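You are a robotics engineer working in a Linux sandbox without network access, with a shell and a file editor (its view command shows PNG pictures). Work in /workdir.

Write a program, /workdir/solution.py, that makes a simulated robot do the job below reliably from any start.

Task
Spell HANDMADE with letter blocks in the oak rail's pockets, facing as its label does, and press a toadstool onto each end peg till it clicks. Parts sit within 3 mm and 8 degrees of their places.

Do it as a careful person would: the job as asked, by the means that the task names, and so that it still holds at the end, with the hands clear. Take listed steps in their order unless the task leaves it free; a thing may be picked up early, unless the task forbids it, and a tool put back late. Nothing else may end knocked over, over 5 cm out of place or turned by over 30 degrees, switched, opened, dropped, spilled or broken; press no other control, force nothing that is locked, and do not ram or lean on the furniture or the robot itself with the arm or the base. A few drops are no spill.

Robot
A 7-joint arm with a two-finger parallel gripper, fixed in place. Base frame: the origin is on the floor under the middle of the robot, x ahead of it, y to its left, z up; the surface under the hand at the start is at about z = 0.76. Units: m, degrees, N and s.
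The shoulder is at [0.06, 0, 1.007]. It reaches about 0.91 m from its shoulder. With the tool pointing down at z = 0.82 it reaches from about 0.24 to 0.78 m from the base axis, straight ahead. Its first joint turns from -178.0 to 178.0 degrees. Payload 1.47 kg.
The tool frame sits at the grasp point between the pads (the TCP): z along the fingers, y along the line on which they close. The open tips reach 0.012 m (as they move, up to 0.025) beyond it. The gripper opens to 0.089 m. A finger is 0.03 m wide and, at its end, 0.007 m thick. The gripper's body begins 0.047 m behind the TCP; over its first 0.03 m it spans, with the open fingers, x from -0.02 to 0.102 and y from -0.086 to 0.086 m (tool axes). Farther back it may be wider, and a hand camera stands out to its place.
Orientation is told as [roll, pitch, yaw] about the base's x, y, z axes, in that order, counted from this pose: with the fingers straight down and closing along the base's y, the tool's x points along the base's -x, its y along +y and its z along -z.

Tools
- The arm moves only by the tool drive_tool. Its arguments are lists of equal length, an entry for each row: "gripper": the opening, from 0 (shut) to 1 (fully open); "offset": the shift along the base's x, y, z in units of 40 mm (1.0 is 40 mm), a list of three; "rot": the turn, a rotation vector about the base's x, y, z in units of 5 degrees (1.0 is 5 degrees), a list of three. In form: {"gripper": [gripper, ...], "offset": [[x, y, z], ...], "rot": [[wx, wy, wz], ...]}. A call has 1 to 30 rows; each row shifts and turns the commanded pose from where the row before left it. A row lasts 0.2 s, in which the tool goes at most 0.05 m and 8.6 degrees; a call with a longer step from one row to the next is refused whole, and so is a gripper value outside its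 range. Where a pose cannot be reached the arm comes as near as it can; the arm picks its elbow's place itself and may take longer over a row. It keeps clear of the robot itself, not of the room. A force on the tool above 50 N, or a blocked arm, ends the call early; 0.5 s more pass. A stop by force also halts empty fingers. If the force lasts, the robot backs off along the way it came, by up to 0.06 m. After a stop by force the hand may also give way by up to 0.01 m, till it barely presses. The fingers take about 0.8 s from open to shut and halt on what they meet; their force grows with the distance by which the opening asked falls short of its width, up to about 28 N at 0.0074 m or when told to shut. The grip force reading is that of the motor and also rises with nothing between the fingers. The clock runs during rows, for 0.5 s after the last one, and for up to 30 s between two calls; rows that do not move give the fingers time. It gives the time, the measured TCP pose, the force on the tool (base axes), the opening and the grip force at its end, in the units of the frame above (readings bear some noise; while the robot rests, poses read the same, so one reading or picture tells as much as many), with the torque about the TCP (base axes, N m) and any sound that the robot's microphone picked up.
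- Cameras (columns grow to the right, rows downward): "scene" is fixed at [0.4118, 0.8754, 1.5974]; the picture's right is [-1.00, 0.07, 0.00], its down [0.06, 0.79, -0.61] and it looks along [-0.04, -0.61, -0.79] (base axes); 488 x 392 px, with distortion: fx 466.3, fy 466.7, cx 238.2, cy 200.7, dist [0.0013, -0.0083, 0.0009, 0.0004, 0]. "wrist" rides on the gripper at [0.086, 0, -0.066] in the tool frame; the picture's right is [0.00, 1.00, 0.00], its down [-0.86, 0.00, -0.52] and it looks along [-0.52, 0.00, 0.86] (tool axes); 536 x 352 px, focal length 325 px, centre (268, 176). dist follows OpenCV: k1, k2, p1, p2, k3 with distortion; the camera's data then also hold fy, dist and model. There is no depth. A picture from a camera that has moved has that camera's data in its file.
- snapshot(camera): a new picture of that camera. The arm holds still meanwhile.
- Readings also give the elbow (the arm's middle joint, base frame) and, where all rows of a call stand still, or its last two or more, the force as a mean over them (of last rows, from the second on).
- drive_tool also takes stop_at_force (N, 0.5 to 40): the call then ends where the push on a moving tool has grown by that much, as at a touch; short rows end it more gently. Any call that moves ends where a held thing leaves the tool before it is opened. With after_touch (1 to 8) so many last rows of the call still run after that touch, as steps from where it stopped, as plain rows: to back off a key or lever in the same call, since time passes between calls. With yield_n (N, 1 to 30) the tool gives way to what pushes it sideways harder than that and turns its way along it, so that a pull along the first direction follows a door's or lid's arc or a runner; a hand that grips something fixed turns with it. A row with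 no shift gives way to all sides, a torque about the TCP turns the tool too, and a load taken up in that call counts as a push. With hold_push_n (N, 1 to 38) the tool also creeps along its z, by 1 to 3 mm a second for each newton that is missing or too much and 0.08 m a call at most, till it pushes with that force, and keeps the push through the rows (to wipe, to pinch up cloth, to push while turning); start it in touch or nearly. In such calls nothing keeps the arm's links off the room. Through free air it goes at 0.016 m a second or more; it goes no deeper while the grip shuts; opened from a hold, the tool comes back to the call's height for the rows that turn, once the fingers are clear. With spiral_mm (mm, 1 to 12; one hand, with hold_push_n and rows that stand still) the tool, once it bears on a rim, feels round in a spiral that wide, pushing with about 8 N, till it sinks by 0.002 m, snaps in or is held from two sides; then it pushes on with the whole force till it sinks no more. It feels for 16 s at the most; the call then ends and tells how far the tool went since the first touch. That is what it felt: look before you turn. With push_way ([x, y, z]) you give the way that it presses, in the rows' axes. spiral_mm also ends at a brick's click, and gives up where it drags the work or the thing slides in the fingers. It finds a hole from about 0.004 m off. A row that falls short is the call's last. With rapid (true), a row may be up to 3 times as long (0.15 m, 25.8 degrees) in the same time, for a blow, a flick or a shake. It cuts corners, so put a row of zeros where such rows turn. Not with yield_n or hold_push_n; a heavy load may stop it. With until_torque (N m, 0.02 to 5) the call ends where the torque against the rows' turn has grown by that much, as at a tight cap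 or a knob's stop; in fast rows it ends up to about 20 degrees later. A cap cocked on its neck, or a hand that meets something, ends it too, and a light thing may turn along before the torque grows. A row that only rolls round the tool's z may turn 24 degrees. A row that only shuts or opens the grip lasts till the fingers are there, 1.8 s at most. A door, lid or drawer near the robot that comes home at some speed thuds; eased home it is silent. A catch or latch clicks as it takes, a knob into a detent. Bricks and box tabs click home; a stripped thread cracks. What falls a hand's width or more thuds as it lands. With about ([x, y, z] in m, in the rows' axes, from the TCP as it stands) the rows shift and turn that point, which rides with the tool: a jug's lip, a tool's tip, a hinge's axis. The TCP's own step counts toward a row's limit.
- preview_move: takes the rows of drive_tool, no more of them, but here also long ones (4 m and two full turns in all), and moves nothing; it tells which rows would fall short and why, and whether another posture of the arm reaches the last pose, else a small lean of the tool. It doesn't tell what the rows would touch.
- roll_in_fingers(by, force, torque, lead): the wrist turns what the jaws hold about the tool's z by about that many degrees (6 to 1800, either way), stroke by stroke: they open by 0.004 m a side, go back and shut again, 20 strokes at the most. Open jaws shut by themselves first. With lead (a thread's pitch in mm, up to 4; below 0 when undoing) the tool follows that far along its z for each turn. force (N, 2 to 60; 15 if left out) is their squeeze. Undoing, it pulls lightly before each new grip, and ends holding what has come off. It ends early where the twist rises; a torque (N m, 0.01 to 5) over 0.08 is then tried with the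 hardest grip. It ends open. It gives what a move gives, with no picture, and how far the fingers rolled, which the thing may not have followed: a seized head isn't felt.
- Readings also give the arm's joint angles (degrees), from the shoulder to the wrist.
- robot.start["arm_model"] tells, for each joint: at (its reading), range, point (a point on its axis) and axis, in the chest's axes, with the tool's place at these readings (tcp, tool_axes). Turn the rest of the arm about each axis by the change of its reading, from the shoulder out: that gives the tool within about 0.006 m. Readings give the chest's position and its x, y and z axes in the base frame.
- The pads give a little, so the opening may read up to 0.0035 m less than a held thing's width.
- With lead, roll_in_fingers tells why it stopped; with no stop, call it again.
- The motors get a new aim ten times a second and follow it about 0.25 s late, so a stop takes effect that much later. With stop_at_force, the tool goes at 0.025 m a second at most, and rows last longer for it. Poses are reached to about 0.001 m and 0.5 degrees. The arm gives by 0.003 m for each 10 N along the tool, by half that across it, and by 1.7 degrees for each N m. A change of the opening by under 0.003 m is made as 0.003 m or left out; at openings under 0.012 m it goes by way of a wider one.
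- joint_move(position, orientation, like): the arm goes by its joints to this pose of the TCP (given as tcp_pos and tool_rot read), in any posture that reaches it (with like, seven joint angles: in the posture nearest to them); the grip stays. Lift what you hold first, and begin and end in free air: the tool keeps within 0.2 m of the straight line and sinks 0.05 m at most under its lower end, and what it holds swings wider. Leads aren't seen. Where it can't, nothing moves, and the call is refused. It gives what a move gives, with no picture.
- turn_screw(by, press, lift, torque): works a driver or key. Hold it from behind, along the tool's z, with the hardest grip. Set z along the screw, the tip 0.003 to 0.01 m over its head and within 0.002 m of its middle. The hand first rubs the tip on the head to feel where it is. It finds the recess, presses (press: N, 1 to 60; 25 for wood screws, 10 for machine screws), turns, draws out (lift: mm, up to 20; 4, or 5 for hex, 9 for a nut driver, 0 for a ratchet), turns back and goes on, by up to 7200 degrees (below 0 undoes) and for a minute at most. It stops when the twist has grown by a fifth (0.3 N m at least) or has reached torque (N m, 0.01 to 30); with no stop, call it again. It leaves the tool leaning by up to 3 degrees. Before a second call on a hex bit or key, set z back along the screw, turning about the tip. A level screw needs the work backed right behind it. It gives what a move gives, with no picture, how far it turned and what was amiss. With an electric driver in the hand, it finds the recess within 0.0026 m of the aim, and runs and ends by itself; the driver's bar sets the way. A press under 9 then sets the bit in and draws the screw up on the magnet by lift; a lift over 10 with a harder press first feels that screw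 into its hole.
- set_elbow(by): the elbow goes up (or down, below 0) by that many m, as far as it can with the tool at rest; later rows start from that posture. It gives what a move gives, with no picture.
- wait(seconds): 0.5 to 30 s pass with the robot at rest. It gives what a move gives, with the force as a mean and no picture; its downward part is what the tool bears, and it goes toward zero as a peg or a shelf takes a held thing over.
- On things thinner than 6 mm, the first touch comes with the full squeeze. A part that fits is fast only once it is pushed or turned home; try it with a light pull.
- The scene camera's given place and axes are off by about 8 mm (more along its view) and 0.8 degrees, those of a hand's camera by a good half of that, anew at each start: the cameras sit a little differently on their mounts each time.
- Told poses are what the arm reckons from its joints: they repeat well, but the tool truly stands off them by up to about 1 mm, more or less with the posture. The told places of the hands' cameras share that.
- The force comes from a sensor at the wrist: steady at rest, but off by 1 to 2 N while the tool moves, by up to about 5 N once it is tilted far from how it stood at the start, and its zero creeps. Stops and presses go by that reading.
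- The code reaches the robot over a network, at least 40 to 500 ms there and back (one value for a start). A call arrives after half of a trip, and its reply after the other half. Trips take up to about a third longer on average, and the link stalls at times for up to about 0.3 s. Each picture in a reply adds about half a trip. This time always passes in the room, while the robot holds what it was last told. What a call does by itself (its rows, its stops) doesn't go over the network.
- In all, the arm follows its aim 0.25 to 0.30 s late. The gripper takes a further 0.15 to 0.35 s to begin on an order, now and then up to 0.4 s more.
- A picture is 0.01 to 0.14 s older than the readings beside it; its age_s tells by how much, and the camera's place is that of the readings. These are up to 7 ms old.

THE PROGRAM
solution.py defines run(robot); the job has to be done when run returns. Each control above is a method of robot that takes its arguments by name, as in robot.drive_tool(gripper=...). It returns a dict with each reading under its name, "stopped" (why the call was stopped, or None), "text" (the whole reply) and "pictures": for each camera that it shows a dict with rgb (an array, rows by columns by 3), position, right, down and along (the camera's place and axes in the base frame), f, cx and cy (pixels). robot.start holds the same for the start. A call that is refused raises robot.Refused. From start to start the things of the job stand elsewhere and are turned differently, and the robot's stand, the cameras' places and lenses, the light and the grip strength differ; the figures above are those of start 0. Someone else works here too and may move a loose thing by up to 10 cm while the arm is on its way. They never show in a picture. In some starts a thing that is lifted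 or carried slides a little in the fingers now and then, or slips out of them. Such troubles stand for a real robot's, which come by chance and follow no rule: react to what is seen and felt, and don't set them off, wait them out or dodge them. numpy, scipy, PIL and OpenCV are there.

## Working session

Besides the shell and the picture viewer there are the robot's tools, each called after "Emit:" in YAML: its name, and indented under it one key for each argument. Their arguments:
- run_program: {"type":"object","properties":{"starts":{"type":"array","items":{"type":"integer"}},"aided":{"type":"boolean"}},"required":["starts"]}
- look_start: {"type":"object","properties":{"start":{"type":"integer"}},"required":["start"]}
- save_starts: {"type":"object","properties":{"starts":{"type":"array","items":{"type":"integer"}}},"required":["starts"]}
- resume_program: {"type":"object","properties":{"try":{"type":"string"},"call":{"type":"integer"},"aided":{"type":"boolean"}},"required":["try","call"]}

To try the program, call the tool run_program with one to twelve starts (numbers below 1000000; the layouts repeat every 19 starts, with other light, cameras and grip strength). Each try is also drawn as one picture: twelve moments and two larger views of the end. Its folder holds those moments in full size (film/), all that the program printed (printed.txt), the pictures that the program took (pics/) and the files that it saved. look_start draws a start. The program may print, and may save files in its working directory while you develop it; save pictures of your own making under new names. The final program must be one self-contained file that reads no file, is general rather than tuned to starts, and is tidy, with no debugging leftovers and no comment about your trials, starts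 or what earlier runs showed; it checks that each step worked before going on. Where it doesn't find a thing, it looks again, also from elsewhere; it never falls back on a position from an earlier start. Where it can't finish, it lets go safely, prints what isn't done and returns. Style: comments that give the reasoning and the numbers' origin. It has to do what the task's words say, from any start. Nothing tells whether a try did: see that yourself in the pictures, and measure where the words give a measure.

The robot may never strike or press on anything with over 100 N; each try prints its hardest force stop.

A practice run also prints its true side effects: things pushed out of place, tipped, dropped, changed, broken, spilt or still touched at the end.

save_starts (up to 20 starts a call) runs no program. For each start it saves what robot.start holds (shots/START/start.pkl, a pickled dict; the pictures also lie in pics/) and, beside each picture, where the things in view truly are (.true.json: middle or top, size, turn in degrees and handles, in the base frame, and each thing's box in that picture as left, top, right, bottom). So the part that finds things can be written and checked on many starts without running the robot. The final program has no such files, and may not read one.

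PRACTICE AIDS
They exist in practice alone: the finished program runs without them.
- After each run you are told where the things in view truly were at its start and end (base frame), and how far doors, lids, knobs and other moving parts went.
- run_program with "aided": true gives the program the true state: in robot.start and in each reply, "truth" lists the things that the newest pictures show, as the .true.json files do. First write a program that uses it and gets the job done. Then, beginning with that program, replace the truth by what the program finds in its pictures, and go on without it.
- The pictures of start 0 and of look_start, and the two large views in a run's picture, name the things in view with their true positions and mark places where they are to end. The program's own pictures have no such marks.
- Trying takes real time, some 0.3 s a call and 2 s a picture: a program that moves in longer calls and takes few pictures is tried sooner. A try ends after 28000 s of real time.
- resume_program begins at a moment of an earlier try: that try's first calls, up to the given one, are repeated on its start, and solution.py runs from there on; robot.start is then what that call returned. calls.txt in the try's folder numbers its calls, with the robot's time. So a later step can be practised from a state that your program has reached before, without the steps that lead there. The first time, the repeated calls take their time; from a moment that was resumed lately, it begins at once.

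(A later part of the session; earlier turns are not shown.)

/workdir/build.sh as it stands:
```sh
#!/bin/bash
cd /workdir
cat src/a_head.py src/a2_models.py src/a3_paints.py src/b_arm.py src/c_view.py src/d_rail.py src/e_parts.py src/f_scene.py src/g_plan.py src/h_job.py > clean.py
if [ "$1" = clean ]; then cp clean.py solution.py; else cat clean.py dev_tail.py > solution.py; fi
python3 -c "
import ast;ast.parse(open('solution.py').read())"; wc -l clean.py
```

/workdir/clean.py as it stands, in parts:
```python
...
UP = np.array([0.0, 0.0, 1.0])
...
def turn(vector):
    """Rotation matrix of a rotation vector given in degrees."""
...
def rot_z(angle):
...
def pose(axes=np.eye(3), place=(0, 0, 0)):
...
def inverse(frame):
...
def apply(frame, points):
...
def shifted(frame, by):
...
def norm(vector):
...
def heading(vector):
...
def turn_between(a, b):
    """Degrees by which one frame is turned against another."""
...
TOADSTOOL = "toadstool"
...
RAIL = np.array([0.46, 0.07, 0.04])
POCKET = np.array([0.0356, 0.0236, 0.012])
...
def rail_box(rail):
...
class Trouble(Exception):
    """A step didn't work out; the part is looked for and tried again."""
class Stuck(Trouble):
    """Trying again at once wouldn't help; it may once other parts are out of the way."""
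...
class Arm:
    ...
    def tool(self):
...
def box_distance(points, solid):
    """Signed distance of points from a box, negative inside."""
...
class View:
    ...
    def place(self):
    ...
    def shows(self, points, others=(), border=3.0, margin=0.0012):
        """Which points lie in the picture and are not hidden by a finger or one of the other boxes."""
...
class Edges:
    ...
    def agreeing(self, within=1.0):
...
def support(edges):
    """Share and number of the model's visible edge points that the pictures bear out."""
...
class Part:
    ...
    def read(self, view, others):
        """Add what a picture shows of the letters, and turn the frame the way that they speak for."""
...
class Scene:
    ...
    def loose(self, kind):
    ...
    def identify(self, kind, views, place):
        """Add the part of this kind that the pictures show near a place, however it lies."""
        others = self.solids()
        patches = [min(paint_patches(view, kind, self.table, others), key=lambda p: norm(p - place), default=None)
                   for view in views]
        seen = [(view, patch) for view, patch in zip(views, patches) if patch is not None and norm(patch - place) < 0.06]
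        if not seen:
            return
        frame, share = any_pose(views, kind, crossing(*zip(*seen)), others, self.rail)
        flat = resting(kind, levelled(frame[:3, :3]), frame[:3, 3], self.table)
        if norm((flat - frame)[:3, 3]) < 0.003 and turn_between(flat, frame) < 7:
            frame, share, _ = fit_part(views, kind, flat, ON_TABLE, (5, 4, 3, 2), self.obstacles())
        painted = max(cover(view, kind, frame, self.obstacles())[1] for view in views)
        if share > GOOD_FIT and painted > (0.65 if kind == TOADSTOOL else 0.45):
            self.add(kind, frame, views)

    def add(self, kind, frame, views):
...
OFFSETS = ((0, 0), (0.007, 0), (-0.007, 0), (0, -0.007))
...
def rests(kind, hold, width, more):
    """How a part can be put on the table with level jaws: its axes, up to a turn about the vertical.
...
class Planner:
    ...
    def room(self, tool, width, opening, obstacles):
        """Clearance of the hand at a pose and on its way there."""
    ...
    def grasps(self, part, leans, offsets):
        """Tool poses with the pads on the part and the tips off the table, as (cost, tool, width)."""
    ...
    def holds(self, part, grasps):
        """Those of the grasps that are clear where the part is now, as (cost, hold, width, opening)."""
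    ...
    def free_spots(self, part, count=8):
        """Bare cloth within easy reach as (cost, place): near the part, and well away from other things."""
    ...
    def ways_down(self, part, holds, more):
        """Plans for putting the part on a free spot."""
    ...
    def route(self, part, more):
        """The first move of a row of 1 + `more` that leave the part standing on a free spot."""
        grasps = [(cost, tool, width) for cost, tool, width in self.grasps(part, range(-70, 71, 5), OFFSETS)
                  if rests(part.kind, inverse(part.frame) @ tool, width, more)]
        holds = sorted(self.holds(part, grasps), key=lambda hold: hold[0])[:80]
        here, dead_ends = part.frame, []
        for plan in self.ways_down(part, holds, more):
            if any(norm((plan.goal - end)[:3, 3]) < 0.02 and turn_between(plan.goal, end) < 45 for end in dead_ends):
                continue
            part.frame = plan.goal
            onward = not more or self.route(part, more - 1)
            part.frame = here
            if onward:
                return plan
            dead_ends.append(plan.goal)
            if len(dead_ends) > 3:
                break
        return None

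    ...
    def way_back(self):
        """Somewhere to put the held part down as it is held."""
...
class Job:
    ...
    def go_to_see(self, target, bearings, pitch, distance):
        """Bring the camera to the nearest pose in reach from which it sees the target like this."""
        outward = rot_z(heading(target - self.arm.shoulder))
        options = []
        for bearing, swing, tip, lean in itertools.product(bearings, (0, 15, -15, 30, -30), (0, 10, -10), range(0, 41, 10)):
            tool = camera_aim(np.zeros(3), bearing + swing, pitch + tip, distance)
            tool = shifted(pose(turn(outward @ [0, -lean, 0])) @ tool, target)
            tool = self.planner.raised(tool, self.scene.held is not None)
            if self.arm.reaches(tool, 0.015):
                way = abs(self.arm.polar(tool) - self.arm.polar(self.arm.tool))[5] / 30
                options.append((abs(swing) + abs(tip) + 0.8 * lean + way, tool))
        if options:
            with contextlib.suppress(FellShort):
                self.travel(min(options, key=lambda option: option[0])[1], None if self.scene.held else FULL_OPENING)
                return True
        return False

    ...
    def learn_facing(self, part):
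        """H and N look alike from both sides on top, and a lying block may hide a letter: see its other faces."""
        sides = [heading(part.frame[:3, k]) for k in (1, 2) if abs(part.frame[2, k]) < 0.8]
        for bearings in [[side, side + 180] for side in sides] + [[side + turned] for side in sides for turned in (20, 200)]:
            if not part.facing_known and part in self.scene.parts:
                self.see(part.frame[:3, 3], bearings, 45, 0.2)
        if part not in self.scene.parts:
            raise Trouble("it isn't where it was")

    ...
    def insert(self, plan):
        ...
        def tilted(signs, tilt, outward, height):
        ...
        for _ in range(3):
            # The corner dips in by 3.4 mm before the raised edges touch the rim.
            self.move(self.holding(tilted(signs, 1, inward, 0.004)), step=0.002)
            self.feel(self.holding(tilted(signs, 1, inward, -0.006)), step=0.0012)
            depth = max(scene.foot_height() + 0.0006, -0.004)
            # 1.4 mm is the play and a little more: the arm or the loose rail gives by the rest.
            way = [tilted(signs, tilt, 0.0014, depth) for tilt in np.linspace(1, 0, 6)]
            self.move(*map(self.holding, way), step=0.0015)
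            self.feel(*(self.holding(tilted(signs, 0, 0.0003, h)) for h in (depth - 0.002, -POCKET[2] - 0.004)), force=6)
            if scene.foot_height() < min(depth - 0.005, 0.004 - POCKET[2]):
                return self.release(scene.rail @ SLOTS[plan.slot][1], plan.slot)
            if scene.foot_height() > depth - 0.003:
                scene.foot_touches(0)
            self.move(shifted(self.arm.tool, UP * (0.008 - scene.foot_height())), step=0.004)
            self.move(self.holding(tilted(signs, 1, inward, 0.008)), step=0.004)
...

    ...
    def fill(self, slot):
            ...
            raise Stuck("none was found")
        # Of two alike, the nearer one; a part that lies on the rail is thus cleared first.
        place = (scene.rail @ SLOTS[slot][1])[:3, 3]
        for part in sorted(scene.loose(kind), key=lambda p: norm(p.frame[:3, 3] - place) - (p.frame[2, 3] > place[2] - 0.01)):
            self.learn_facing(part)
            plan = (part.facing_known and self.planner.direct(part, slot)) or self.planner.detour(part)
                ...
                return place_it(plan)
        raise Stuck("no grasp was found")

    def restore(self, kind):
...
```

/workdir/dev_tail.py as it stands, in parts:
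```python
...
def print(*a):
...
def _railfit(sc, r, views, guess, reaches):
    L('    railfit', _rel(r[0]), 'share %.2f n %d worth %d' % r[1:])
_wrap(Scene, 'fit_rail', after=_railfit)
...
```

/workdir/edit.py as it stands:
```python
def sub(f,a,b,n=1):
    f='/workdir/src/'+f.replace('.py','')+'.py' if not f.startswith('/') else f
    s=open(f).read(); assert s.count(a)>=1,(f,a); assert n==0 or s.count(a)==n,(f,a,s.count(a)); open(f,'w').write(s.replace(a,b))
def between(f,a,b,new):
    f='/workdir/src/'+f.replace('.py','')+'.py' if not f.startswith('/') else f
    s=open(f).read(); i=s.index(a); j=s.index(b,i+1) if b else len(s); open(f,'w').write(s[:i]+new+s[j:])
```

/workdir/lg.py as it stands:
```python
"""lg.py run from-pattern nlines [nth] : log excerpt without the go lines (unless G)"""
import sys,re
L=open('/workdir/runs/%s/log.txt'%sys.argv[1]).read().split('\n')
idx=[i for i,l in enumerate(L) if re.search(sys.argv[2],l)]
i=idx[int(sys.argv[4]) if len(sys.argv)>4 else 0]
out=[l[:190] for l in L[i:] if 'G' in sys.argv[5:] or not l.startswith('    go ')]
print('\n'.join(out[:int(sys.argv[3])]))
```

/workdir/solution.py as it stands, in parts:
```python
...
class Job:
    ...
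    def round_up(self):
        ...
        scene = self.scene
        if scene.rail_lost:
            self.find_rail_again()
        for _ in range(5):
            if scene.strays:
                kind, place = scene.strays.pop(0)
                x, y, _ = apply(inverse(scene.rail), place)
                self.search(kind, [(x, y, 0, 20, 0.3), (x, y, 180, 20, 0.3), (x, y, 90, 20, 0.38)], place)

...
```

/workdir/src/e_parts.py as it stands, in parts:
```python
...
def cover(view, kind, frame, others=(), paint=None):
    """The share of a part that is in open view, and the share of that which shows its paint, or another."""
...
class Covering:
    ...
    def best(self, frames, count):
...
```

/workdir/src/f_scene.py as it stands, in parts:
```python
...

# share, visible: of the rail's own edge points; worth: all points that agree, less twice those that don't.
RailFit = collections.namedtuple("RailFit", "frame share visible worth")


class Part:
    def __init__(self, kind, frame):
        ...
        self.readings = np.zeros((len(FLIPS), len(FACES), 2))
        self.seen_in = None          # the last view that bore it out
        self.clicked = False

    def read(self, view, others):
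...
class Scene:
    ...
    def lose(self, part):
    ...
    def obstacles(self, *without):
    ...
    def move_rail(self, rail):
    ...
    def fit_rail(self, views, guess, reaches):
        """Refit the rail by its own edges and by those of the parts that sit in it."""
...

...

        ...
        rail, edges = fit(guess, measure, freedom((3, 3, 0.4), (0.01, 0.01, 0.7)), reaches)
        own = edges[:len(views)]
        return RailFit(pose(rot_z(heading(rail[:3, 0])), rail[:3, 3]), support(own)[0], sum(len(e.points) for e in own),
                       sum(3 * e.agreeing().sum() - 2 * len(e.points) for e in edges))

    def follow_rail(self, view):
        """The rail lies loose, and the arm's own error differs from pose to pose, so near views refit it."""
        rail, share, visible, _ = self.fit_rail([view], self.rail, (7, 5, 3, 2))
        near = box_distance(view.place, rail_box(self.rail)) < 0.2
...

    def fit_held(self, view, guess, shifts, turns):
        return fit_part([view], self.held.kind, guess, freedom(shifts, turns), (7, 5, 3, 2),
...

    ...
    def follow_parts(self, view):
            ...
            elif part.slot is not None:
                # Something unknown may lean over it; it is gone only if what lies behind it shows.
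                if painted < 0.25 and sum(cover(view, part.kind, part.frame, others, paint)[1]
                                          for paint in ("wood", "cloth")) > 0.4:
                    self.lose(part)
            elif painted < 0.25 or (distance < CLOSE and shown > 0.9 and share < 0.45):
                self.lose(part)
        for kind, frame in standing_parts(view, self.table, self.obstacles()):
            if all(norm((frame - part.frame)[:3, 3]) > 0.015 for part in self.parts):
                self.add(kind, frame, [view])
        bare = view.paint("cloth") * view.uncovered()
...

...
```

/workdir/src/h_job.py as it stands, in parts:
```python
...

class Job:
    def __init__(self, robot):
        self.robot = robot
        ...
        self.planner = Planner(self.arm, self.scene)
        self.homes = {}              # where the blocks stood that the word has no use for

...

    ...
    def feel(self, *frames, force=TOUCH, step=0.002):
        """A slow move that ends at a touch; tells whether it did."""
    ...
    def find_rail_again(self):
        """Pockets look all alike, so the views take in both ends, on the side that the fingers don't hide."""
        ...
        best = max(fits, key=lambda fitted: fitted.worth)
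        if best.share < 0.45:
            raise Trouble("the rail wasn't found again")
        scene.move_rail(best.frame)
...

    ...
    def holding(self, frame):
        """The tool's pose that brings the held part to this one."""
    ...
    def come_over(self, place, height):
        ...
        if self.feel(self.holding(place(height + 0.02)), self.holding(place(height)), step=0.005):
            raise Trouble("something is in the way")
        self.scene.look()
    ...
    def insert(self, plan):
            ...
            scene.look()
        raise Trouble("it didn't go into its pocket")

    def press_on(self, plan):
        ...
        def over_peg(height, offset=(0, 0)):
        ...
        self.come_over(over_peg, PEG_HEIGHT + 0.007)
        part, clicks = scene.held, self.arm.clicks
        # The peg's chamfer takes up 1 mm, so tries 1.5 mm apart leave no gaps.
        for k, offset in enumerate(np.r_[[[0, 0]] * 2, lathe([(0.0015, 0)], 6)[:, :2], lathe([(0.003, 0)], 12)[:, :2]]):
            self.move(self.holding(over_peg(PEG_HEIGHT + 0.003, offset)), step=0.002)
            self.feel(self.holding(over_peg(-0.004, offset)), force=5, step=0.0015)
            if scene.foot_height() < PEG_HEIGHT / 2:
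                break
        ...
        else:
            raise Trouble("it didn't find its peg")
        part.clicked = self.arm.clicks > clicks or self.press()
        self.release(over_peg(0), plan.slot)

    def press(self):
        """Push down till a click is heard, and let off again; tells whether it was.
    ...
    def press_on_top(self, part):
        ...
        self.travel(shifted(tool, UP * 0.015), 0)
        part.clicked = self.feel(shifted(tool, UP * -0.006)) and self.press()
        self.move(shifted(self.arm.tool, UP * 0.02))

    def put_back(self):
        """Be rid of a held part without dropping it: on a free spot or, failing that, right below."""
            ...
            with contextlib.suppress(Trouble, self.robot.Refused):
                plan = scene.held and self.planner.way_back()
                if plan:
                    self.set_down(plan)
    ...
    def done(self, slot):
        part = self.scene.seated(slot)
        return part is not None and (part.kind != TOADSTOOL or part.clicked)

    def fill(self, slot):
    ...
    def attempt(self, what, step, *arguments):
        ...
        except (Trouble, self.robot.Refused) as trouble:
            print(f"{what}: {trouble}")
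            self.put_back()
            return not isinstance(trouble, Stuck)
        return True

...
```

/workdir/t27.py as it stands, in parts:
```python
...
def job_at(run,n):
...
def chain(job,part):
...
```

```bash
cd /workdir; cp -r src src_018; cat > e.py <<'EOF'
from edit import *
# 1. a slide along the rail
sub('f_scene','''# share, visible: of the rail's own edge points; worth: all points that agree, less twice those that don't.
RailFit = collections.namedtuple("RailFit", "frame share visible worth")
''','''# agreeing: for each of the rail's own edge points; crosswise: the same for its short edges alone;
# worth: the points of rail and seated parts that agree, less twice those that don't.
RailFit = collections.namedtuple("RailFit", "frame agreeing crosswise worth")
''')
sub('f_scene','''        own = edges[:len(views)]
        return RailFit(pose(rot_z(heading(rail[:3, 0])), rail[:3, 3]), support(own)[0], sum(len(e.points) for e in own),
                       sum(3 * e.agreeing().sum() - 2 * len(e.points) for e in edges))
''','''        agreeing = np.concatenate([e.agreeing() for e in edges[:len(views)]])
        along, across = abs(np.concatenate([e.gradients for e in edges[:len(views)]]) @ rail[:3, :2]).T
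        return RailFit(pose(rot_z(heading(rail[:3, 0])), rail[:3, 3]), agreeing, agreeing[along > across],
                       sum(3 * e.agreeing().sum() - 2 * len(e.points) for e in edges))
''')
between('f_scene','''        rail, share, visible, _ = self.fit_rail([view]''','''    def fit_held''','''        rail, agreeing, crosswise, _ = self.fit_rail([view], self.rail, (7, 5, 3, 2))
        near = box_distance(view.place, rail_box(self.rail)) < 0.2
        # A short piece of the rail tells its place just there, which is of use only with the hand over it.
        overhead = (abs(apply(inverse(self.rail), self.arm.tool[:3, 3])[:2]) < RAIL[:2] / 2 + 0.02).all()
        # A slide along the rail leaves its long edges where they were.
        slid = overhead and self.held and len(crosswise) >= 10 and crosswise.mean() < 0.45
        if slid or (len(agreeing) > 40 and agreeing.mean() < 0.4):
            self.rail_lost = True
        elif near and len(agreeing) > (20 if overhead else 70) and agreeing.mean() > 0.65:
            self.move_rail(rail)

''')
sub('h_job','''        if best.share < 0.45:
''','''        if best.agreeing.sum() <= 0.45 * len(best.agreeing):
''')
# 2. a seated part that has gone
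sub('f_scene','''                # Something unknown may lean over it; it is gone only if what lies behind it shows.
                if painted < 0.25 and sum(cover(view, part.kind, part.frame, others, paint)[1]
                                          for paint in ("wood", "cloth")) > 0.4:
                    self.lose(part)
''','''                # Something unknown may lean over it; it is gone only if what lies behind it shows,
                # and then most likely with the whole rail.
                if painted < 0.25 and sum(cover(view, part.kind, part.frame, others, paint)[1]
                                          for paint in ("wood", "cloth")) > 0.4:
                    self.lose(part)
                    self.rail_lost = True
''')
sub('f_scene','''        self.seen_in = None          # the last view that bore it out
        self.clicked = False
''','''        self.seen_in = None          # the last view that bore it out
''')
sub('h_job','''        self.homes = {}              # where''','''        self.clicked = {}            # for each peg, whether a toadstool was heard to go home on it
        self.homes = {}              # where''')
sub('h_job','''        part, clicks = scene.held, self.arm.clicks
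''','''        clicks = self.arm.clicks
''')
sub('h_job','''        part.clicked = self.arm.clicks > clicks or self.press()
''','''        self.clicked[plan.slot] = self.arm.clicks > clicks or self.press()
''')
sub('h_job','''        part.clicked = self.feel(shifted(tool, UP * -0.006)) and self.press()
''','''        self.clicked[part.slot] = self.feel(shifted(tool, UP * -0.006)) and self.press()
''')
sub('h_job','''        return part is not None and (part.kind != TOADSTOOL or part.clicked)
''','''        return part is not None and (part.kind != TOADSTOOL or self.clicked.get(slot, False))
''')
sub('h_job','''class Job:
''','''class Misfit(Trouble):
    """What is felt on the rail isn't what was expected, so the rail has to be measured anew."""


class Job:
''')
sub('h_job','''raise Trouble("something is in the way")''','''raise Misfit("something is in the way")''')
sub('h_job','''raise Trouble("it didn't go into its pocket")''','''raise Misfit("it didn't go into its pocket")''')
sub('h_job','''raise Trouble("it didn't find its peg")''','''raise Misfit("it didn't find its peg")''')
sub('h_job','''            print(f"{what}: {trouble}")
            self.put_back()
''','''            print(f"{what}: {trouble}")
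            self.scene.rail_lost |= isinstance(trouble, Misfit)
            self.put_back()
''')
sub('h_job','''                plan = scene.held and self.planner.way_back()
''','''                if scene.held and scene.rail_lost:
                    self.find_rail_again()
                plan = scene.held and self.planner.way_back()
''')
# 3. the peg has to be felt
sub('h_job','''            self.feel(self.holding(over_peg(-0.004, offset)), force=5, step=0.0015)
''','''            if not self.feel(self.holding(over_peg(-0.008, offset)), force=5, step=0.0015):
                raise Misfit("there is nothing under it")
''')
# 4. no standing part from one picture where a grasp has failed
sub('f_scene','''            if all(norm((frame - part.frame)[:3, 3]) > 0.015 for part in self.parts):
''','''            # A lying toadstool can pass for a standing one: where a grasp has failed, one picture isn't enough.
            if all(norm((frame - other)[:2, 3]) > 0.02 for other in [p.frame for p in self.parts] + self.failed_grasps):
''')
EOF
python3 e.py; sed -i "s/'share %.2f n %d worth %d' % r\[1:\]/'share %.2f n %d cross %.2f n %d worth %d' % (r[1].sum() \/ max(len(r[1]), 1), len(r[1]), r[2].sum() \/ max(len(r[2]), 1), len(r[2]), r[3])/" dev_tail.py; grep -n railfit dev_tail.py; grep -n "clicked" src/*.py; python3 lg.py 018_start11 RESTORE 40 | cut -c1-220 | head -80
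```

```text
58:def _railfit(sc, r, views, guess, reaches):
59:    L('    railfit', _rel(r[0]), 'share %.2f n %d cross %.2f n %d worth %d' % (r[1].sum() / max(len(r[1]), 1), len(r[1]), r[2].sum() / max(len(r[2]), 1), len(r[2]), r[3]))
60:_wrap(Scene, 'fit_rail', after=_railfit)
src/f_scene.py:241:        # It may be in its place already; a toadstool that hasn't clicked stands up to 3 mm higher.
src/h_job.py:26:        self.clicked = {}            # for each peg, whether a toadstool was heard to go home on it
src/h_job.py:329:        self.clicked[plan.slot] = self.arm.clicks > clicks or self.press()
src/h_job.py:354:        self.clicked[part.slot] = self.feel(shifted(tool, UP * -0.006)) and self.press()
src/h_job.py:380:        return part is not None and (part.kind != TOADSTOOL or self.clicked.get(slot, False))
src/h_job.py:470:        print("Not done: " + ", ".join(left) if left else "HANDMADE is spelt and both toadstools have clicked home.")
 RESTORE
PRINT F: it can't be stood up again
 PUT_BACK
 PUT_BACK
END cpu 42
   part H 0 [-154.    0.   13.][0. 0. 0.] margin 0.57 d inf
   part N 2 [-66.   0.  13.][0. 0. 0.] margin 0.86 d inf
   part E None [  62.1 -146.5  -14.9][  -0.    -0.  -124.4] margin 0.97 d 0.18
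   part D None [ 180.1 -100.3  -14.6][-0.  -0.  64.6] margin 0.72 d 0.19
   part D 3 [-22.   0.  13.][0. 0. 0.] margin 0.92 d inf
   part W None [-300.3  -94.6  -14.6][0.  0.  5.7] margin 0.62 d 0.20
   part toadstool 8 [-203.     0.    23.5][  0.    0.  120.3] margin 0.00 d inf
   part M None [-216.7  -75.7  -14.6][  0.    0.  117.7] margin 0.98 d 0.17
   part A 1 [-110.    0.   13.][0. 0. 0.] margin 1.02 d inf
   part A None [-154.4 -134.3  -14.7][ -0.   -0.  117.3] margin 1.02 d 0.20
   part toadstool 9 [203.    0.   23.5][  0.    0.  -60.2] margin 0.00 d inf
   part F None [ -23.1 -117.   -28.4][-89.   15.7 -15.7] margin 0.34 d 0.21
```

```bash
cd /workdir; ./build.sh; cat t27.py; cat lib.py; grep -n "refused\|FAULT\|IDENT" runs/018_start11/log.txt | tail -20; tail -42 runs/018_start11/log.txt | head -28 | cut -c1-200
```

```text
2001 clean.py
"""offline planning: t27.py run:pic:kind ..."""
from lib import *
class FakeRobot:
    start=pickle.load(open('/workdir/shots/1/start.pkl','rb'))
    Refused=Exception
def job_at(run,n):
    P=load_pics(run); job=Job(FakeRobot()); sc=job.scene; p=P[n]
    sc.rail=p['rail']; sc.table=sc.rail[2,3]-0.04; sc.mount=p['mount']
    for q in P[2:13]+P[max(13,n-4):n]:
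        q['mount']=p['mount']; v=view_of(q); bare=v.paint('cloth')*v.uncovered()
        ahead=v.flatten(bare,pose(place=UP*sc.table),[MAP_SPAN]*2,MAP_CELL)>0.5
        cells=np.arange(len(ahead))*MAP_CELL-MAP_SPAN
        sc.cloth|=ahead&(np.hypot(cells-v.place[0],cells[:,None]-v.place[1])<0.45)
    for k,f,s,h in p['parts']: q=Part(k,f); q.slot=s; sc.parts.append(q)
    job.arm.could_go=lambda *a: True
    return job,P
def chain(job,part):
    for step in range(4):
        t0=time.time(); plan=job.planner.detour(part)
        if not plan: print('   none %.1fs'%(time.time()-t0)); return False
        a,b=part.frame@plan.hold,plan.goal@plan.hold
        print('   tilt %.0f->%.0f lean %.0f->%.0f cam %+.1f w %.3f/%.3f pad %s low %.1f %.1f goal %s %.1fs'%(angle_between(part.frame[:3,2],UP),angle_between(plan.goal[:3,2],UP),lean_of(a),lean_of(b),a[2,0],plan.width,plan.opening,
           np.round(inverse(plan.hold)[:3,3]*1000),(lowest(a,plan.width)-job.scene.table)*1000,(lowest(b,plan.width)-job.scene.table)*1000,plan.goal[:2,3],time.time()-t0))
        part.frame=plan.goal
        if part.frame[2,2]>0.9: return True
if __name__=='__main__':
  for a in sys.argv[1:]:
    run,n,kind=a.split(':'); n=int(n); job,P=job_at('015_start'+run,n); sc=job.scene
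    if kind=='T':
        kind=TOADSTOOL; views=[view_of(P[n-1]),view_of(P[n])]
        sc.identify(kind,views,crossing(views,[v.on_level(v.size/2,0.78) for v in views]))
    part=min(sc.loose(kind),key=lambda p:p.frame[2,2]); print(a,part.frame[:3,3],part.frame[:3,2])
    chain(job,part)
import glob,pickle,sys,time
for f in sorted(glob.glob('/workdir/src/*.py'),key=lambda f:(f.split('/')[-1].split('_')[0])): exec(compile(open(f).read(),f,'exec'))
np.set_printoptions(suppress=True,precision=2,linewidth=200)
cv2.setNumThreads(1)
NAMES={'red':'H','blue':'A','green':'N','orange':'D','purple':'M','pink':'E','teal':'F','black':'W','wooden':'toadstool'}
def true_things(tr):
    return [(NAMES[t['name'].split()[0]],pose(rot_z(t['yaw']),np.array(t['centre'])),t) for t in tr if 'letter' in t['name'] or 'toad' in t['name']]
def true_rail(tr):
    r=[t for t in tr if 'rail' in t['name']][0]; return pose(rot_z(r['yaw']),[*r['centre'][:2],0.8])
def load_pics(run):
    return pickle.load(open('/workdir/runs/%s/pics.pkl'%run,'rb'))
def view_of(P):
    p=dict(P['pic']);p['rgb']=cv2.imdecode(p['rgb'],1)
    v=View(p,P['mount'],finger_boxes(P['width'],P['tool'])) if P['camera']=='wrist' else View(p)
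    v.raw=p['rgb'][:,:,::-1].copy();return v
def overlay(v,edges,centre=None,z=1.0,size=None):
    size=size or tuple(int(a*z) for a in v.size)
    c=v.size/2 if centre is None else centre
    M=np.array([[z,0,size[0]/2-z*c[0]],[0,z,size[1]/2-z*c[1]]])
    im=cv2.warpAffine(v.raw,M,size,flags=cv2.INTER_CUBIC)
    for e in edges:
        if len(e.points):
            for q,a in zip(v.project(e.points),e.agreeing()): cv2.circle(im,tuple(np.round(M@[*q,1]).astype(int).tolist()),1,(0,255,0) if a else (0,0,255),-1)
    return im
91:FAULT rail [-25.3 -20.5   0. ][ 0.   0.  -0.5]
134:FAULT moved A [-262.3 -181.2  -15. ][-0.   0.  31.3]
135:FAULT moved A [ -80.1 -104.7  -14.8][ -0.1   0.1 112.4]
217:FAULT rail [18.  40.1  0. ][0.  0.  9.3]
281:FAULT no press
301:FAULT moved toadstool [   8.4 -159.5  -16.7][ 0.  0. 43.]
350:FAULT toppled F
366:    IDENTIFIED F None [ -23.1 -117.   -28.4][-89.   15.7 -15.7] err [ 2.5 -0.5  0.1] yaw -65/-65 tilt 90/90
    go t=416.0 n=1  tcp [607.3 304.3 835.7] F [-0.1, 0.2, 0.0] w 0.0496 J [-29  22  72]  
    go t=418.2 n=6  tcp [607.6 304.4 900.4] F [-0.1, 0.1, -1.0] w 0.0499 J [-30  19  73]  
  PIC 58 wrist
    railfit [ 0.4  0.9 -0.2][ 0.   0.  -0.2] share 0.98 n 156 worth 147
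   FIT release toadstool [202.7  -0.   23.6][  0.   -0.  -60.2] moved [-0.2  0.2  0.1] share 0.97 n 96 err [ 1.8 -0.5 -0.9] yaw -105/-67 tilt 0/0
    go t=422.3 n=11  tcp [306.7 354.6 828.4] F [-0.3, 0.4, -0.6] w 0.0 J [-24   4 117]  
    go t=425.4 n=10  tcp [352.8 376.5 828.8] F [-0.7, -0.1, -0.5] w 0.0 J [-28  10 110]  
    go t=427.0 n=3  tcp [352.1 375.6 908.2] F [-0.2, -0.3, -0.4] w 0.0 J [-29   3 115]  
FAULT toppled F
    go t=429.1 n=5  tcp [334.5 319.  981.6] F [-0.2, -0.1, -0.6] w 0.0888 J [-27  -7 145]  
  PIC 59 wrist
    railfit [ 0.8 -0.4  0.3][0.  0.  0.1] share 0.97 n 160 worth 187
    GONE F None [ -35.3 -150.4  -14.8][ -0.   0. -20.]
 SEARCH
    go t=437.2 n=30  tcp [312.  389.5 999.4] F [0.0, -0.2, -0.5] w 0.0888 J [-43   9 -85]  
  PIC 60 wrist
 EXAMINE
    go t=440.7 n=7  tcp [343.9 382.1 893.3] F [-0.4, -0.1, 0.1] w 0.0888 J [ -46    9 -130]  
  PIC 61 wrist
    railfit [ 0.3 -0.4  1. ][0.  0.  0.2] share 0.99 n 94 worth 72
    go t=448.6 n=30  tcp [368.3 365.  893.6] F [0.3, -0.4, -0.8] w 0.0888 J [-80  33  84]  
    go t=450.2 n=3  tcp [369.4 363.2 893.9] F [-0.2, 0.0, -0.5] w 0.0888 J [-82  36  97]  
  PIC 62 wrist
    railfit [0.2 0.4 0.1][0.  0.  0.1] share 0.95 n 101 worth 112
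    IDENTIFIED F None [ -23.1 -117.   -28.4][-89.   15.7 -15.7] err [ 2.5 -0.5  0.1] yaw -65/-65 tilt 90/90
 RESTORE
PRINT F: it can't be stood up again
 PUT_BACK
```

```bash
cd /workdir; cat > t36.py <<'EOF'
from t27 import *
job,P=job_at('018_start11',62); sc=job.scene
f=sc.rail@pose(turn([-89,15.7,-15.7]),[-0.0231,-0.117,-0.0284]); part=Part('F',f); sc.parts.append(part)
print(f[:3,3],f[:3,:3],[(p.kind,np.round((inverse(sc.rail)@p.frame)[:3,3]*1000)) for p in sc.parts])
pl=job.planner
for more in range(3):
    g=[(c,t,w) for c,t,w in pl.grasps(part,range(-70,71,5),OFFSETS) if rests(part.kind,inverse(part.frame)@t,w,more)]
    h=pl.holds(part,g); print(more,len(g),len(h),len(pl.free_spots(part)), len(list(itertools.islice(pl.ways_down(part,sorted(h,key=lambda x:x[0])[:80],more),50))))
chain(job,part)
EOF
python3 t36.py
```

```text
[0.37 0.38 0.77] [[ 0.42  0.    0.91]
 [-0.91  0.    0.42]
 [-0.   -1.    0.  ]] [('H', array([-154.,    0.,   13.])), ('N', array([-66.,   0.,  13.])), ('E', array([  62., -146.,  -15.])), ('D', array([ 180., -100.,  -15.])), ('D', array([-22.,   0.,  13.])), ('W', array([-300.,  -95.,  -15.])), ('toadstool', array([-203.,    0.,   23.])), ('M', array([-217.,  -76.,  -15.])), ('A', array([-110.,    0.,   13.])), ('A', array([-154., -134.,  -15.])), ('toadstool', array([203.,   0.,  23.])), ('F', array([ -23., -117.,  -28.]))]
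0 11 0 8 0
1 140 294 8 50
2 140 294 8 50
   none 10.1s
```

```bash
cd /workdir; cat >> t36.py <<'EOF'
more=1
g=[(c,t,w) for c,t,w in pl.grasps(part,range(-70,71,5),OFFSETS) if rests(part.kind,inverse(part.frame)@t,w,more)]
h=sorted(pl.holds(part,g),key=lambda x:x[0])[:80]
print([ (round(c,2),np.round(s[:2],2), np.round(apply(inverse(sc.rail),s)[:2],2)) for c,s in pl.free_spots(part)])
here=part.frame; dead=[]
for plan in pl.ways_down(part,h,1):
    if any(norm((plan.goal - end)[:3, 3]) < 0.02 and turn_between(plan.goal, end) < 45 for end in dead): continue
    part.frame=plan.goal
    g0=[(c,t,w) for c,t,w in pl.grasps(part,range(-70,71,5),OFFSETS) if rests(part.kind,inverse(part.frame)@t,w,0)]
    rooms=[pl.room(t,w,w+.008,sc.obstacles(part)) for c,t,w in g0]
    h0=pl.holds(part,g0); r=pl.route(part,0)
    print(np.round(apply(inverse(sc.rail),plan.goal[:3,3]),3),(inverse(sc.rail)@plan.goal)[:3,2],len(g0),len(h0),max(rooms),bool(r))
    part.frame=here; dead.append(plan.goal)
    if len(dead)>14: break
EOF
sed -i 's/^chain(job,part)//' t36.py; python3 t36.py | tail -17
```

```text
2 140 294 8 50
[(np.float64(0.13), array([0.35, 0.38]), array([-0.04, -0.13])), (np.float64(0.32), array([0.32, 0.35]), array([-0.03, -0.17])), (np.float64(1.23), array([0.28, 0.38]), array([-0.08, -0.18])), (np.float64(1.61), array([0.51, 0.16]), array([ 0.24, -0.17])), (np.float64(1.77), array([0.34, 0.44]), array([-0.08, -0.1 ])), (np.float64(1.78), array([0.56, 0.15]), array([ 0.27, -0.14])), (np.float64(1.78), array([0.59, 0.19]), array([ 0.27, -0.1 ])), (np.float64(2.01), array([0.63, 0.18]), array([ 0.31, -0.07]))]
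[-0.04 -0.13 -0.03] [-0.99 -0.15  0.  ] 7 0 -0.00858605678896383 False
[-0.04 -0.13 -0.03] [0.99 0.15 0.  ] 7 0 -0.0021233058978262862 False
[-0.03 -0.17 -0.03] [-0.99 -0.15  0.  ] 7 0 -0.009033365305951354 False
[-0.03 -0.17 -0.03] [0.99 0.15 0.  ] 7 0 -0.000601013984241977 False
[-0.08 -0.18 -0.03] [-0.97 -0.25  0.  ] 7 0 -0.009937812530228445 False
[-0.08 -0.18 -0.03] [0.97 0.25 0.  ] 7 0 -0.001892474874861095 False
[ 0.24 -0.17 -0.03] [-0.9   0.43  0.  ] 7 0 -0.0018037459613552305 False
[ 0.24 -0.17 -0.03] [ 0.9  -0.43  0.  ] 7 21 0.0040000000000000036 True
[-0.08 -0.1  -0.03] [-0.98 -0.21  0.  ] 7 0 -0.0038933431272826294 False
[-0.08 -0.1  -0.03] [0.98 0.21 0.  ] 7 0 -0.004453296000692535 False
[ 0.27 -0.14 -0.03] [-0.89  0.46  0.  ] 7 0 -0.0013238933336205665 False
[ 0.27 -0.14 -0.03] [ 0.89 -0.46  0.  ] 7 21 0.0040000000000000036 True
[ 0.27 -0.1  -0.03] [-0.9   0.43  0.  ] 7 0 -0.008959985381507558 False
[ 0.27 -0.1  -0.03] [ 0.9  -0.43  0.  ] 7 21 0.0040000000000000036 True
[ 0.31 -0.07 -0.03] [-0.89  0.46  0.  ] 7 0 -0.008201434228783241 False
```

```bash
cd /workdir; cat > e.py <<'EOF'
from edit import *
sub('g_plan','if len(dead_ends) > 3:','if len(dead_ends) > 10:')
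sub('h_job','''        for part in sorted(scene.loose(kind), key=lambda p: norm(p.frame[:3, 3] - place) - (p.frame[2, 3] > place[2] - 0.01)):
''','''        for part in sorted(scene.loose(kind), key=lambda p: (p.frame[2, 3] < place[2] - 0.01,
                                                             norm(p.frame[:3, 3] - place))):
''')
sub('h_job','''        # Of two alike, the nearer one; a part that lies on the rail is thus cleared first.
''','''        # Of two alike, one that lies on the rail is cleared first, else the nearer one is taken.
''')
sub('h_job','''        raise Stuck("no grasp was found")
''','''        # It may lie otherwise than it seemed to, so it is measured anew for the next round.
        for part in scene.loose(kind):
            scene.lose(part)
        raise Stuck("no grasp was found")
''')
sub('h_job','''        for bearing, swing, tip, lean in itertools.product(bearings, (0, 15, -15, 30, -30), (0, 10, -10), range(0, 41, 10)):
''','''        swings, tips, leans = (0, 15, -15, 30, -30), (0, 10, -10), range(0, 41, 10)
        for bearing, swing, tip, lean in itertools.product(bearings, swings, tips, leans):
''')
sub('h_job','''        for bearings in [[side, side + 180] for side in sides] + [[side + turned] for side in sides for turned in (20, 200)]:
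''','''        either_end = [[side, side + 180] for side in sides]
        for bearings in either_end + [[side + turned] for side in sides for turned in (20, 200)]:
''')
sub('h_job','''            self.feel(*(self.holding(tilted(signs, 0, 0.0003, h)) for h in (depth - 0.002, -POCKET[2] - 0.004)), force=6)
''','''            way = [tilted(signs, 0, 0.0003, height) for height in (depth - 0.002, -POCKET[2] - 0.004)]
            self.feel(*map(self.holding, way), force=6)
''')
sub('f_scene','''        seen = [(view, patch) for view, patch in zip(views, patches) if patch is not None and norm(patch - place) < 0.06]
''','''        seen = [(view, p) for view, p in zip(views, patches) if p is not None and norm(p - place) < 0.06]
''')
EOF
python3 e.py; ./build.sh; awk 'length>120{print FILENAME": "FNR": "length}' src/*.py
python3 - <<'EOF'
import ast,re
s=open('/workdir/clean.py').read(); t=ast.parse(s)
names=set()
for n in ast.walk(t):
    if isinstance(n,(ast.FunctionDef,ast.ClassDef)): names.add(n.name)
    if isinstance(n,ast.Name) and isinstance(n.ctx,ast.Store): names.add(n.id)
    if isinstance(n,ast.Attribute) and isinstance(n.ctx,ast.Store): names.add(n.attr)
    if isinstance(n,ast.arg): names.add(n.arg)
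print([n for n in names if len(re.findall(r'\b'+n+r'\b',s))<2])
# unused locals
for f in ast.walk(t):
    if isinstance(f,ast.FunctionDef):
        st={n.id for n in ast.walk(f) if isinstance(n,ast.Name) and isinstance(n.ctx,ast.Store)}|{a.arg for a in f.args.args}
        ld={n.id for n in ast.walk(f) if isinstance(n,ast.Name) and isinstance(n.ctx,ast.Load)}
        if st-ld-{'_','self'}: print(f.name,st-ld-{'_','self'})
EOF
```

```text
2008 clean.py
[]
```

```bash
cd /workdir; cat > e.py <<'EOF'
from edit import *
sub('h_job','''        if scene.rail_lost:
            self.find_rail_again()
        for _ in range(5):
            if scene.strays:
''','''        for _ in range(5):
            if scene.rail_lost:
                self.find_rail_again()
            if scene.strays:
''')
EOF
python3 e.py; ./build.sh; cat fault_mix.py >> solution.py
```

```text
2008 clean.py
```

Emit:
run_program:
  starts: [3,5,7,9,11,13]
  aided: true

```text
start 3: the program ran to its end; ended at 510 s after 246 calls; force stops 0; side effects: none; picture: runs/019_start3/film.png
truly, at the start (base frame, m): oak sign rail middle [0.479, 0.421, 0.785], turned -44.0 degrees; red letter block middle [0.647, 0.173, 0.785], turned 171.0 degrees; blue letter block middle [0.222, 0.631, 0.785], turned 98.0 degrees; green letter block middle [0.483, 0.523, 0.785], turned 59.0 degrees; orange letter block middle [0.631, 0.375, 0.785], turned 100.0 degrees; purple letter block middle [0.256, 0.764, 0.785], turned -119.0 degrees; blue letter block middle [0.445, 0.315, 0.785], turned 158.0 degrees; orange letter block middle [0.129, 0.571, 0.785], turned 114.0 degrees; pink letter block middle [0.48, 0.243, 0.785], turned -161.0 degrees; wooden toadstool middle [0.268, 0.464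, 0.783], turned 142.0 degrees; wooden toadstool middle [0.527, 0.186, 0.783], turned 138.0 degrees; teal letter block middle [0.332, 0.368, 0.785], turned -65.0 degrees
truly, at the end (base frame, m): oak sign rail middle [0.479, 0.42, 0.785], turned -43.0 degrees; red letter block middle [0.368, 0.526, 0.813], turned -43.0 degrees; blue letter block middle [0.222, 0.631, 0.785], turned 98.0 degrees; green letter block middle [0.431, 0.465, 0.813], turned -44.0 degrees; orange letter block middle [0.463, 0.435, 0.813], turned -43.0 degrees; purple letter block middle [0.256, 0.764, 0.785], turned -119.0 degrees; blue letter block middle [0.399, 0.495, 0.813], turned -44.0 degrees; orange letter block middle [0.129, 0.571, 0.785], turned 114.0 degrees; wooden toadstool middle [0.331, 0.559, 0.824], turned 178.0 degrees; wooden toadstool middle [0.626, 0.28, 0.824], turned 13.0 degrees; teal letter block middle [0.333, 0.369, 0.785], turned -65.0 degrees; black letter block middle [0.184, 0.594, 0.785], turned -39.0 degrees; cream gift card middle [0.562, 0.548, 0.76], turned -31.0 degrees; bag of carded green buttons middle [0.464, 0.656, 0.765], turned -31.0 degrees; blue gift card middle [0.679, 0.46, 0.76], turned -54.0 degrees; bag of carded blue buttons middle [0.374, 0.764, 0.765], turned -50.0 degrees
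FAULT rail [32.1 24.3  0. ][ 0.   0.  -7.8]
A: things aren't as they were last seen
FAULT rail [-23.8   2.9   0. ][0.  0.  4.1]
D: something is in the way
toadstool: things aren't as they were last seen
FAULT toppled F
RESULT [True, True, True, True, True, True]

start 5: the program ran to its end; ended at 534 s after 267 calls; force stops 0; side effects: none; picture: runs/019_start5/film.png
truly, at the start (base frame, m): oak sign rail middle [0.293, 0.411, 0.785], turned -44.0 degrees; red letter block middle [0.397, 0.168, 0.785], turned -38.0 degrees; blue letter block middle [0.086, 0.51, 0.785], turned -141.0 degrees; green letter block middle [-0.035, 0.604, 0.785], turned 169.0 degrees; orange letter block middle [0.273, 0.214, 0.785], turned 141.0 degrees; purple letter block middle [0.091, 0.735, 0.785], turned -142.0 degrees; blue letter block middle [0.265, 0.306, 0.785], turned 131.0 degrees; orange letter block middle [0.217, 0.357, 0.785], turned -76.0 degrees; pink letter block middle [0.429, 0.379, 0.785], turned 106.0 degrees; wooden toadstool middle [0.132, 0.43, 0.783], turned 4.0 degrees; wooden toadstool middle [0.559, 0.173, 0.783], turned 110.0 degrees; black letter block middle [0.007, 0.559, 0.785], turned -39.0 degrees; teal letter block middle [0.155, 0.332, 0.785], turned -65.0 degrees; bag of carded green buttons middle [0.288, 0.62, 0.765], turned -31.0 degrees; bag of carded blue buttons middle [0.198, 0.728, 0.765], turned -50.0 degrees; cream gift card middle [0.385, 0.513, 0.76], turned -31.0 degrees
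truly, at the end (base frame, m): oak sign rail middle [0.292, 0.411, 0.785], turned -44.0 degrees; red letter block middle [0.181, 0.518, 0.813], turned -44.0 degrees; blue letter block middle [0.214, 0.487, 0.813], turned -44.0 degrees; green letter block middle [0.245, 0.457, 0.813], turned -44.0 degrees; orange letter block middle [0.273, 0.214, 0.785], turned 141.0 degrees; purple letter block middle [0.091, 0.735, 0.785], turned -142.0 degrees; blue letter block middle [0.265, 0.306, 0.785], turned 131.0 degrees; orange letter block middle [0.277, 0.427, 0.813], turned -44.0 degrees; pink letter block middle [0.429, 0.379, 0.785], turned 106.0 degrees; wooden toadstool middle [0.147, 0.552, 0.824], turned -40.0 degrees; wooden toadstool middle [0.438, 0.27, 0.824], turned 66.0 degrees; teal letter block middle [0.155, 0.333, 0.785], turned -65.0 degrees; black letter block middle [0.007, 0.559, 0.785], turned -39.0 degrees; cream gift card middle [0.385, 0.513, 0.76], turned -31.0 degrees; bag of carded green buttons middle [0.288, 0.62, 0.765], turned -31.0 degrees; blue gift card middle [0.502, 0.424, 0.76], turned -54.0 degrees
FAULT rail [-29.5  36.3   0. ][0.  0.  9.9]
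A: things aren't as they were last seen
A: it slipped out of the fingers
FAULT rail [-28.4   1.4   0. ][0.  0.  2.3]
toadstool: things aren't as they were last seen
FAULT toppled F
F: it slipped out of the fingers
RESULT [True, True, True, True, True, True]

start 7: the program ran to its end; ended at 491 s after 230 calls; force stops 0; side effects: none; picture: runs/019_start7/film.png
truly, at the start (base frame, m): oak sign rail middle [0.392, 0.449, 0.785], turned -45.0 degrees; red letter block middle [0.542, 0.423, 0.785], turned -124.0 degrees; blue letter block middle [0.083, 0.557, 0.785], turned -82.0 degrees; green letter block middle [0.204, 0.516, 0.785], turned 120.0 degrees; orange letter block middle [0.468, 0.172, 0.785], turned 127.0 degrees; purple letter block middle [0.415, 0.526, 0.785], turned 96.0 degrees; blue letter block middle [0.407, 0.303, 0.785], turned -137.0 degrees; orange letter block middle [0.157, 0.464, 0.785], turned -85.0 degrees; pink letter block middle [0.563, 0.114, 0.785], turned 72.0 degrees; wooden toadstool middle [0.156, 0.687, 0.783], turned 136.0 degrees; wooden toadstool middle [0.458, 0.269, 0.783], turned -151.0 degrees; teal letter block middle [0.261, 0.368, 0.785], turned -65.0 degrees
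truly, at the end (base frame, m): oak sign rail middle [0.392, 0.449, 0.785], turned -45.0 degrees; red letter block middle [0.283, 0.557, 0.813], turned -46.0 degrees; blue letter block middle [0.314, 0.527, 0.813], turned -45.0 degrees; green letter block middle [0.345, 0.495, 0.813], turned -44.0 degrees; orange letter block middle [0.468, 0.172, 0.785], turned 127.0 degrees; purple letter block middle [0.415, 0.526, 0.785], turned 96.0 degrees; blue letter block middle [0.407, 0.303, 0.785], turned -137.0 degrees; orange letter block middle [0.376, 0.464, 0.813], turned -45.0 degrees; pink letter block middle [0.563, 0.114, 0.785], turned 72.0 degrees; wooden toadstool middle [0.248, 0.592, 0.824], turned -29.0 degrees; wooden toadstool middle [0.536, 0.306, 0.824], turned 164.0 degrees; teal letter block middle [0.263, 0.369, 0.785], turned -65.0 degrees; black letter block middle [0.113, 0.594, 0.785], turned -39.0 degrees; cream gift card middle [0.491, 0.548, 0.76], turned -31.0 degrees; bag of carded green buttons middle [0.394, 0.656, 0.765], turned -31.0 degrees; blue gift card middle [0.608, 0.46, 0.76], turned -54.0 degrees
FAULT rail [  9.1 -41.5   0. ][ 0.   0.  -6.3]
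A: things aren't as they were last seen
A: things aren't as they were last seen
FAULT rail [ -5.3 -15.4   0. ][0. 0. 8.]
toadstool: no grasp was found
FAULT toppled F
RESULT [True, True, True, True, True, True]

start 9: the program ran to its end; ended at 475 s after 232 calls; force stops 0; side effects: none; picture: runs/019_start9/film.png
truly, at the start (base frame, m): oak sign rail middle [0.284, 0.401, 0.785], turned -45.0 degrees; red letter block middle [0.245, 0.246, 0.785], turned 125.0 degrees; blue letter block middle [0.1, 0.468, 0.785], turned 136.0 degrees; green letter block middle [-0.031, 0.612, 0.785], turned 14.0 degrees; orange letter block middle [0.297, 0.198, 0.785], turned 101.0 degrees; purple letter block middle [0.412, 0.398, 0.785], turned -47.0 degrees; blue letter block middle [0.482, 0.345, 0.785], turned -113.0 degrees; orange letter block middle [0.197, 0.37, 0.785], turned 69.0 degrees; pink letter block middle [0.516, 0.198, 0.785], turned -151.0 degrees; wooden toadstool middle [0.092, 0.601, 0.783], turned -71.0 degrees; wooden toadstool middle [0.464, 0.114, 0.783], turned -99.0 degrees; teal letter block middle [0.155, 0.332, 0.785], turned -65.0 degrees; weighing bowl middle [0.604, 0.294, 0.783], turned -45.0 degrees
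truly, at the end (base frame, m): oak sign rail middle [0.285, 0.4, 0.785], turned -45.0 degrees; red letter block middle [0.176, 0.508, 0.813], turned -44.0 degrees; blue letter block middle [0.1, 0.468, 0.785], turned 136.0 degrees; green letter block middle [0.239, 0.446, 0.813], turned -45.0 degrees; orange letter block middle [0.297, 0.198, 0.785], turned 101.0 degrees; purple letter block middle [0.412, 0.398, 0.785], turned -47.0 degrees; blue letter block middle [0.207, 0.477, 0.813], turned -45.0 degrees; orange letter block middle [0.269, 0.414, 0.813], turned -45.0 degrees; wooden toadstool middle [0.14, 0.542, 0.824], turned -96.0 degrees; teal letter block middle [0.156, 0.333, 0.785], turned -65.0 degrees; black letter block middle [0.007, 0.559, 0.785], turned -39.0 degrees; cream gift card middle [0.385, 0.513, 0.76], turned -31.0 degrees; bag of carded green buttons middle [0.288, 0.62, 0.765], turned -31.0 degrees; blue gift card middle [0.502, 0.424, 0.76], turned -54.0 degrees; bag of carded blue buttons middle [0.198, 0.728, 0.765], turned -50.0 degrees; marker pen middle [0.442, 0.64, 0.769], turned 35.0 degrees
FAULT rail [ 46.  -73.5   0. ][  0.   0. -10.]
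A: things aren't as they were last seen
N: things aren't as they were last seen
FAULT rail [-9.8 -2.4  0. ][0.  0.  9.8]
toadstool: things aren't as they were last seen
FAULT toppled F
RESULT [True, True, True, True, True, True]

start 11: the program ran to its end; ended at 585 s after 243 calls; force stops 0; side effects: none; picture: runs/019_start11/film.png
truly, at the start (base frame, m): oak sign rail middle [0.463, 0.449, 0.785], turned -45.0 degrees; red letter block middle [0.71, 0.257, 0.785], turned 114.0 degrees; blue letter block middle [0.17, 0.525, 0.785], turned -31.0 degrees; green letter block middle [0.368, 0.444, 0.785], turned 80.0 degrees; orange letter block middle [0.521, 0.251, 0.785], turned 20.0 degrees; purple letter block middle [0.257, 0.549, 0.785], turned 73.0 degrees; blue letter block middle [0.259, 0.464, 0.785], turned 72.0 degrees; orange letter block middle [0.293, 0.419, 0.785], turned -63.0 degrees; pink letter block middle [0.403, 0.302, 0.785], turned -170.0 degrees; wooden toadstool middle [0.263, 0.713, 0.783], turned -148.0 degrees; wooden toadstool middle [0.453, 0.342, 0.783], turned 38.0 degrees; teal letter block middle [0.332, 0.368, 0.785], turned -65.0 degrees; black letter block middle [0.184, 0.594, 0.785], turned -39.0 degrees; bag of carded green buttons middle [0.464, 0.656, 0.765], turned -31.0 degrees
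truly, at the end (base frame, m): oak sign rail middle [0.462, 0.448, 0.785], turned -45.0 degrees; red letter block middle [0.353, 0.557, 0.813], turned -45.0 degrees; blue letter block middle [0.383, 0.525, 0.813], turned -44.0 degrees; green letter block middle [0.415, 0.494, 0.813], turned -45.0 degrees; orange letter block middle [0.521, 0.251, 0.785], turned 20.0 degrees; purple letter block middle [0.257, 0.549, 0.785], turned 73.0 degrees; orange letter block middle [0.447, 0.463, 0.813], turned -44.0 degrees; pink letter block middle [0.403, 0.302, 0.785], turned -170.0 degrees; wooden toadstool middle [0.318, 0.591, 0.824], turned -73.0 degrees; wooden toadstool middle [0.607, 0.306, 0.824], turned 113.0 degrees; teal letter block middle [0.332, 0.369, 0.785], turned -65.0 degrees; black letter block middle [0.184, 0.594, 0.785], turned -39.0 degrees; cream gift card middle [0.562, 0.548, 0.76], turned -31.0 degrees; bag of carded green buttons middle [0.464, 0.656, 0.765], turned -31.0 degrees; blue gift card middle [0.679, 0.46, 0.76], turned -54.0 degrees; bag of carded blue buttons middle [0.374, 0.764, 0.765], turned -50.0 degrees
FAULT rail [-25.3 -20.5   0. ][ 0.   0.  -0.5]
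A: things aren't as they were last seen
FAULT rail [18.2 40.1  0. ][0.  0.  9.3]
toadstool: things aren't as they were last seen
FAULT toppled F
RESULT [True, True, True, True, True, True]

start 13: the program ran to its end; ended at 509 s after 243 calls; force stops 0; side effects: none; picture: runs/019_start13/film.png
truly, at the start (base frame, m): oak sign rail middle [0.401, 0.491, 0.785], turned -45.0 degrees; red letter block middle [0.555, 0.465, 0.785], turned 88.0 degrees; blue letter block middle [0.224, 0.512, 0.785], turned 63.0 degrees; green letter block middle [0.41, 0.377, 0.785], turned -142.0 degrees; orange letter block middle [0.579, 0.204, 0.785], turned -158.0 degrees; purple letter block middle [0.24, 0.74, 0.785], turned -64.0 degrees; blue letter block middle [0.469, 0.325, 0.785], turned -55.0 degrees; orange letter block middle [0.286, 0.481, 0.785], turned -23.0 degrees; pink letter block middle [0.414, 0.284, 0.785], turned -102.0 degrees; wooden toadstool middle [0.115, 0.574, 0.783], turned 127.0 degrees; wooden toadstool middle [0.651, 0.278, 0.783], turned -151.0 degrees; teal letter block middle [0.297, 0.403, 0.785], turned -65.0 degrees; black letter block middle [0.148, 0.629, 0.785], turned -39.0 degrees
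truly, at the end (base frame, m): oak sign rail middle [0.401, 0.49, 0.785], turned -44.0 degrees; red letter block middle [0.291, 0.598, 0.813], turned -44.0 degrees; blue letter block middle [0.323, 0.567, 0.813], turned -44.0 degrees; green letter block middle [0.354, 0.536, 0.813], turned -44.0 degrees; orange letter block middle [0.579, 0.204, 0.785], turned -158.0 degrees; purple letter block middle [0.24, 0.74, 0.785], turned -64.0 degrees; blue letter block middle [0.469, 0.325, 0.785], turned -55.0 degrees; orange letter block middle [0.385, 0.505, 0.813], turned -44.0 degrees; pink letter block middle [0.414, 0.284, 0.785], turned -102.0 degrees; wooden toadstool middle [0.256, 0.632, 0.824], turned -157.0 degrees; wooden toadstool middle [0.546, 0.348, 0.824], turned 24.0 degrees; teal letter block middle [0.297, 0.404, 0.785], turned -65.0 degrees; black letter block middle [0.148, 0.629, 0.785], turned -39.0 degrees; cream gift card middle [0.527, 0.584, 0.76], turned -31.0 degrees; bag of carded green buttons middle [0.429, 0.691, 0.765], turned -31.0 degrees; blue gift card middle [0.643, 0.495, 0.76], turned -54.0 degrees
FAULT rail [-31.5 -71.7   0. ][0.  0.  7.7]
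A: no grasp was found
FAULT rail [ 3.3 23.   0. ][0.  0.  7.7]
toadstool: things aren't as they were last seen
FAULT toppled F
RESULT [True, True, True, True, True, True]
```

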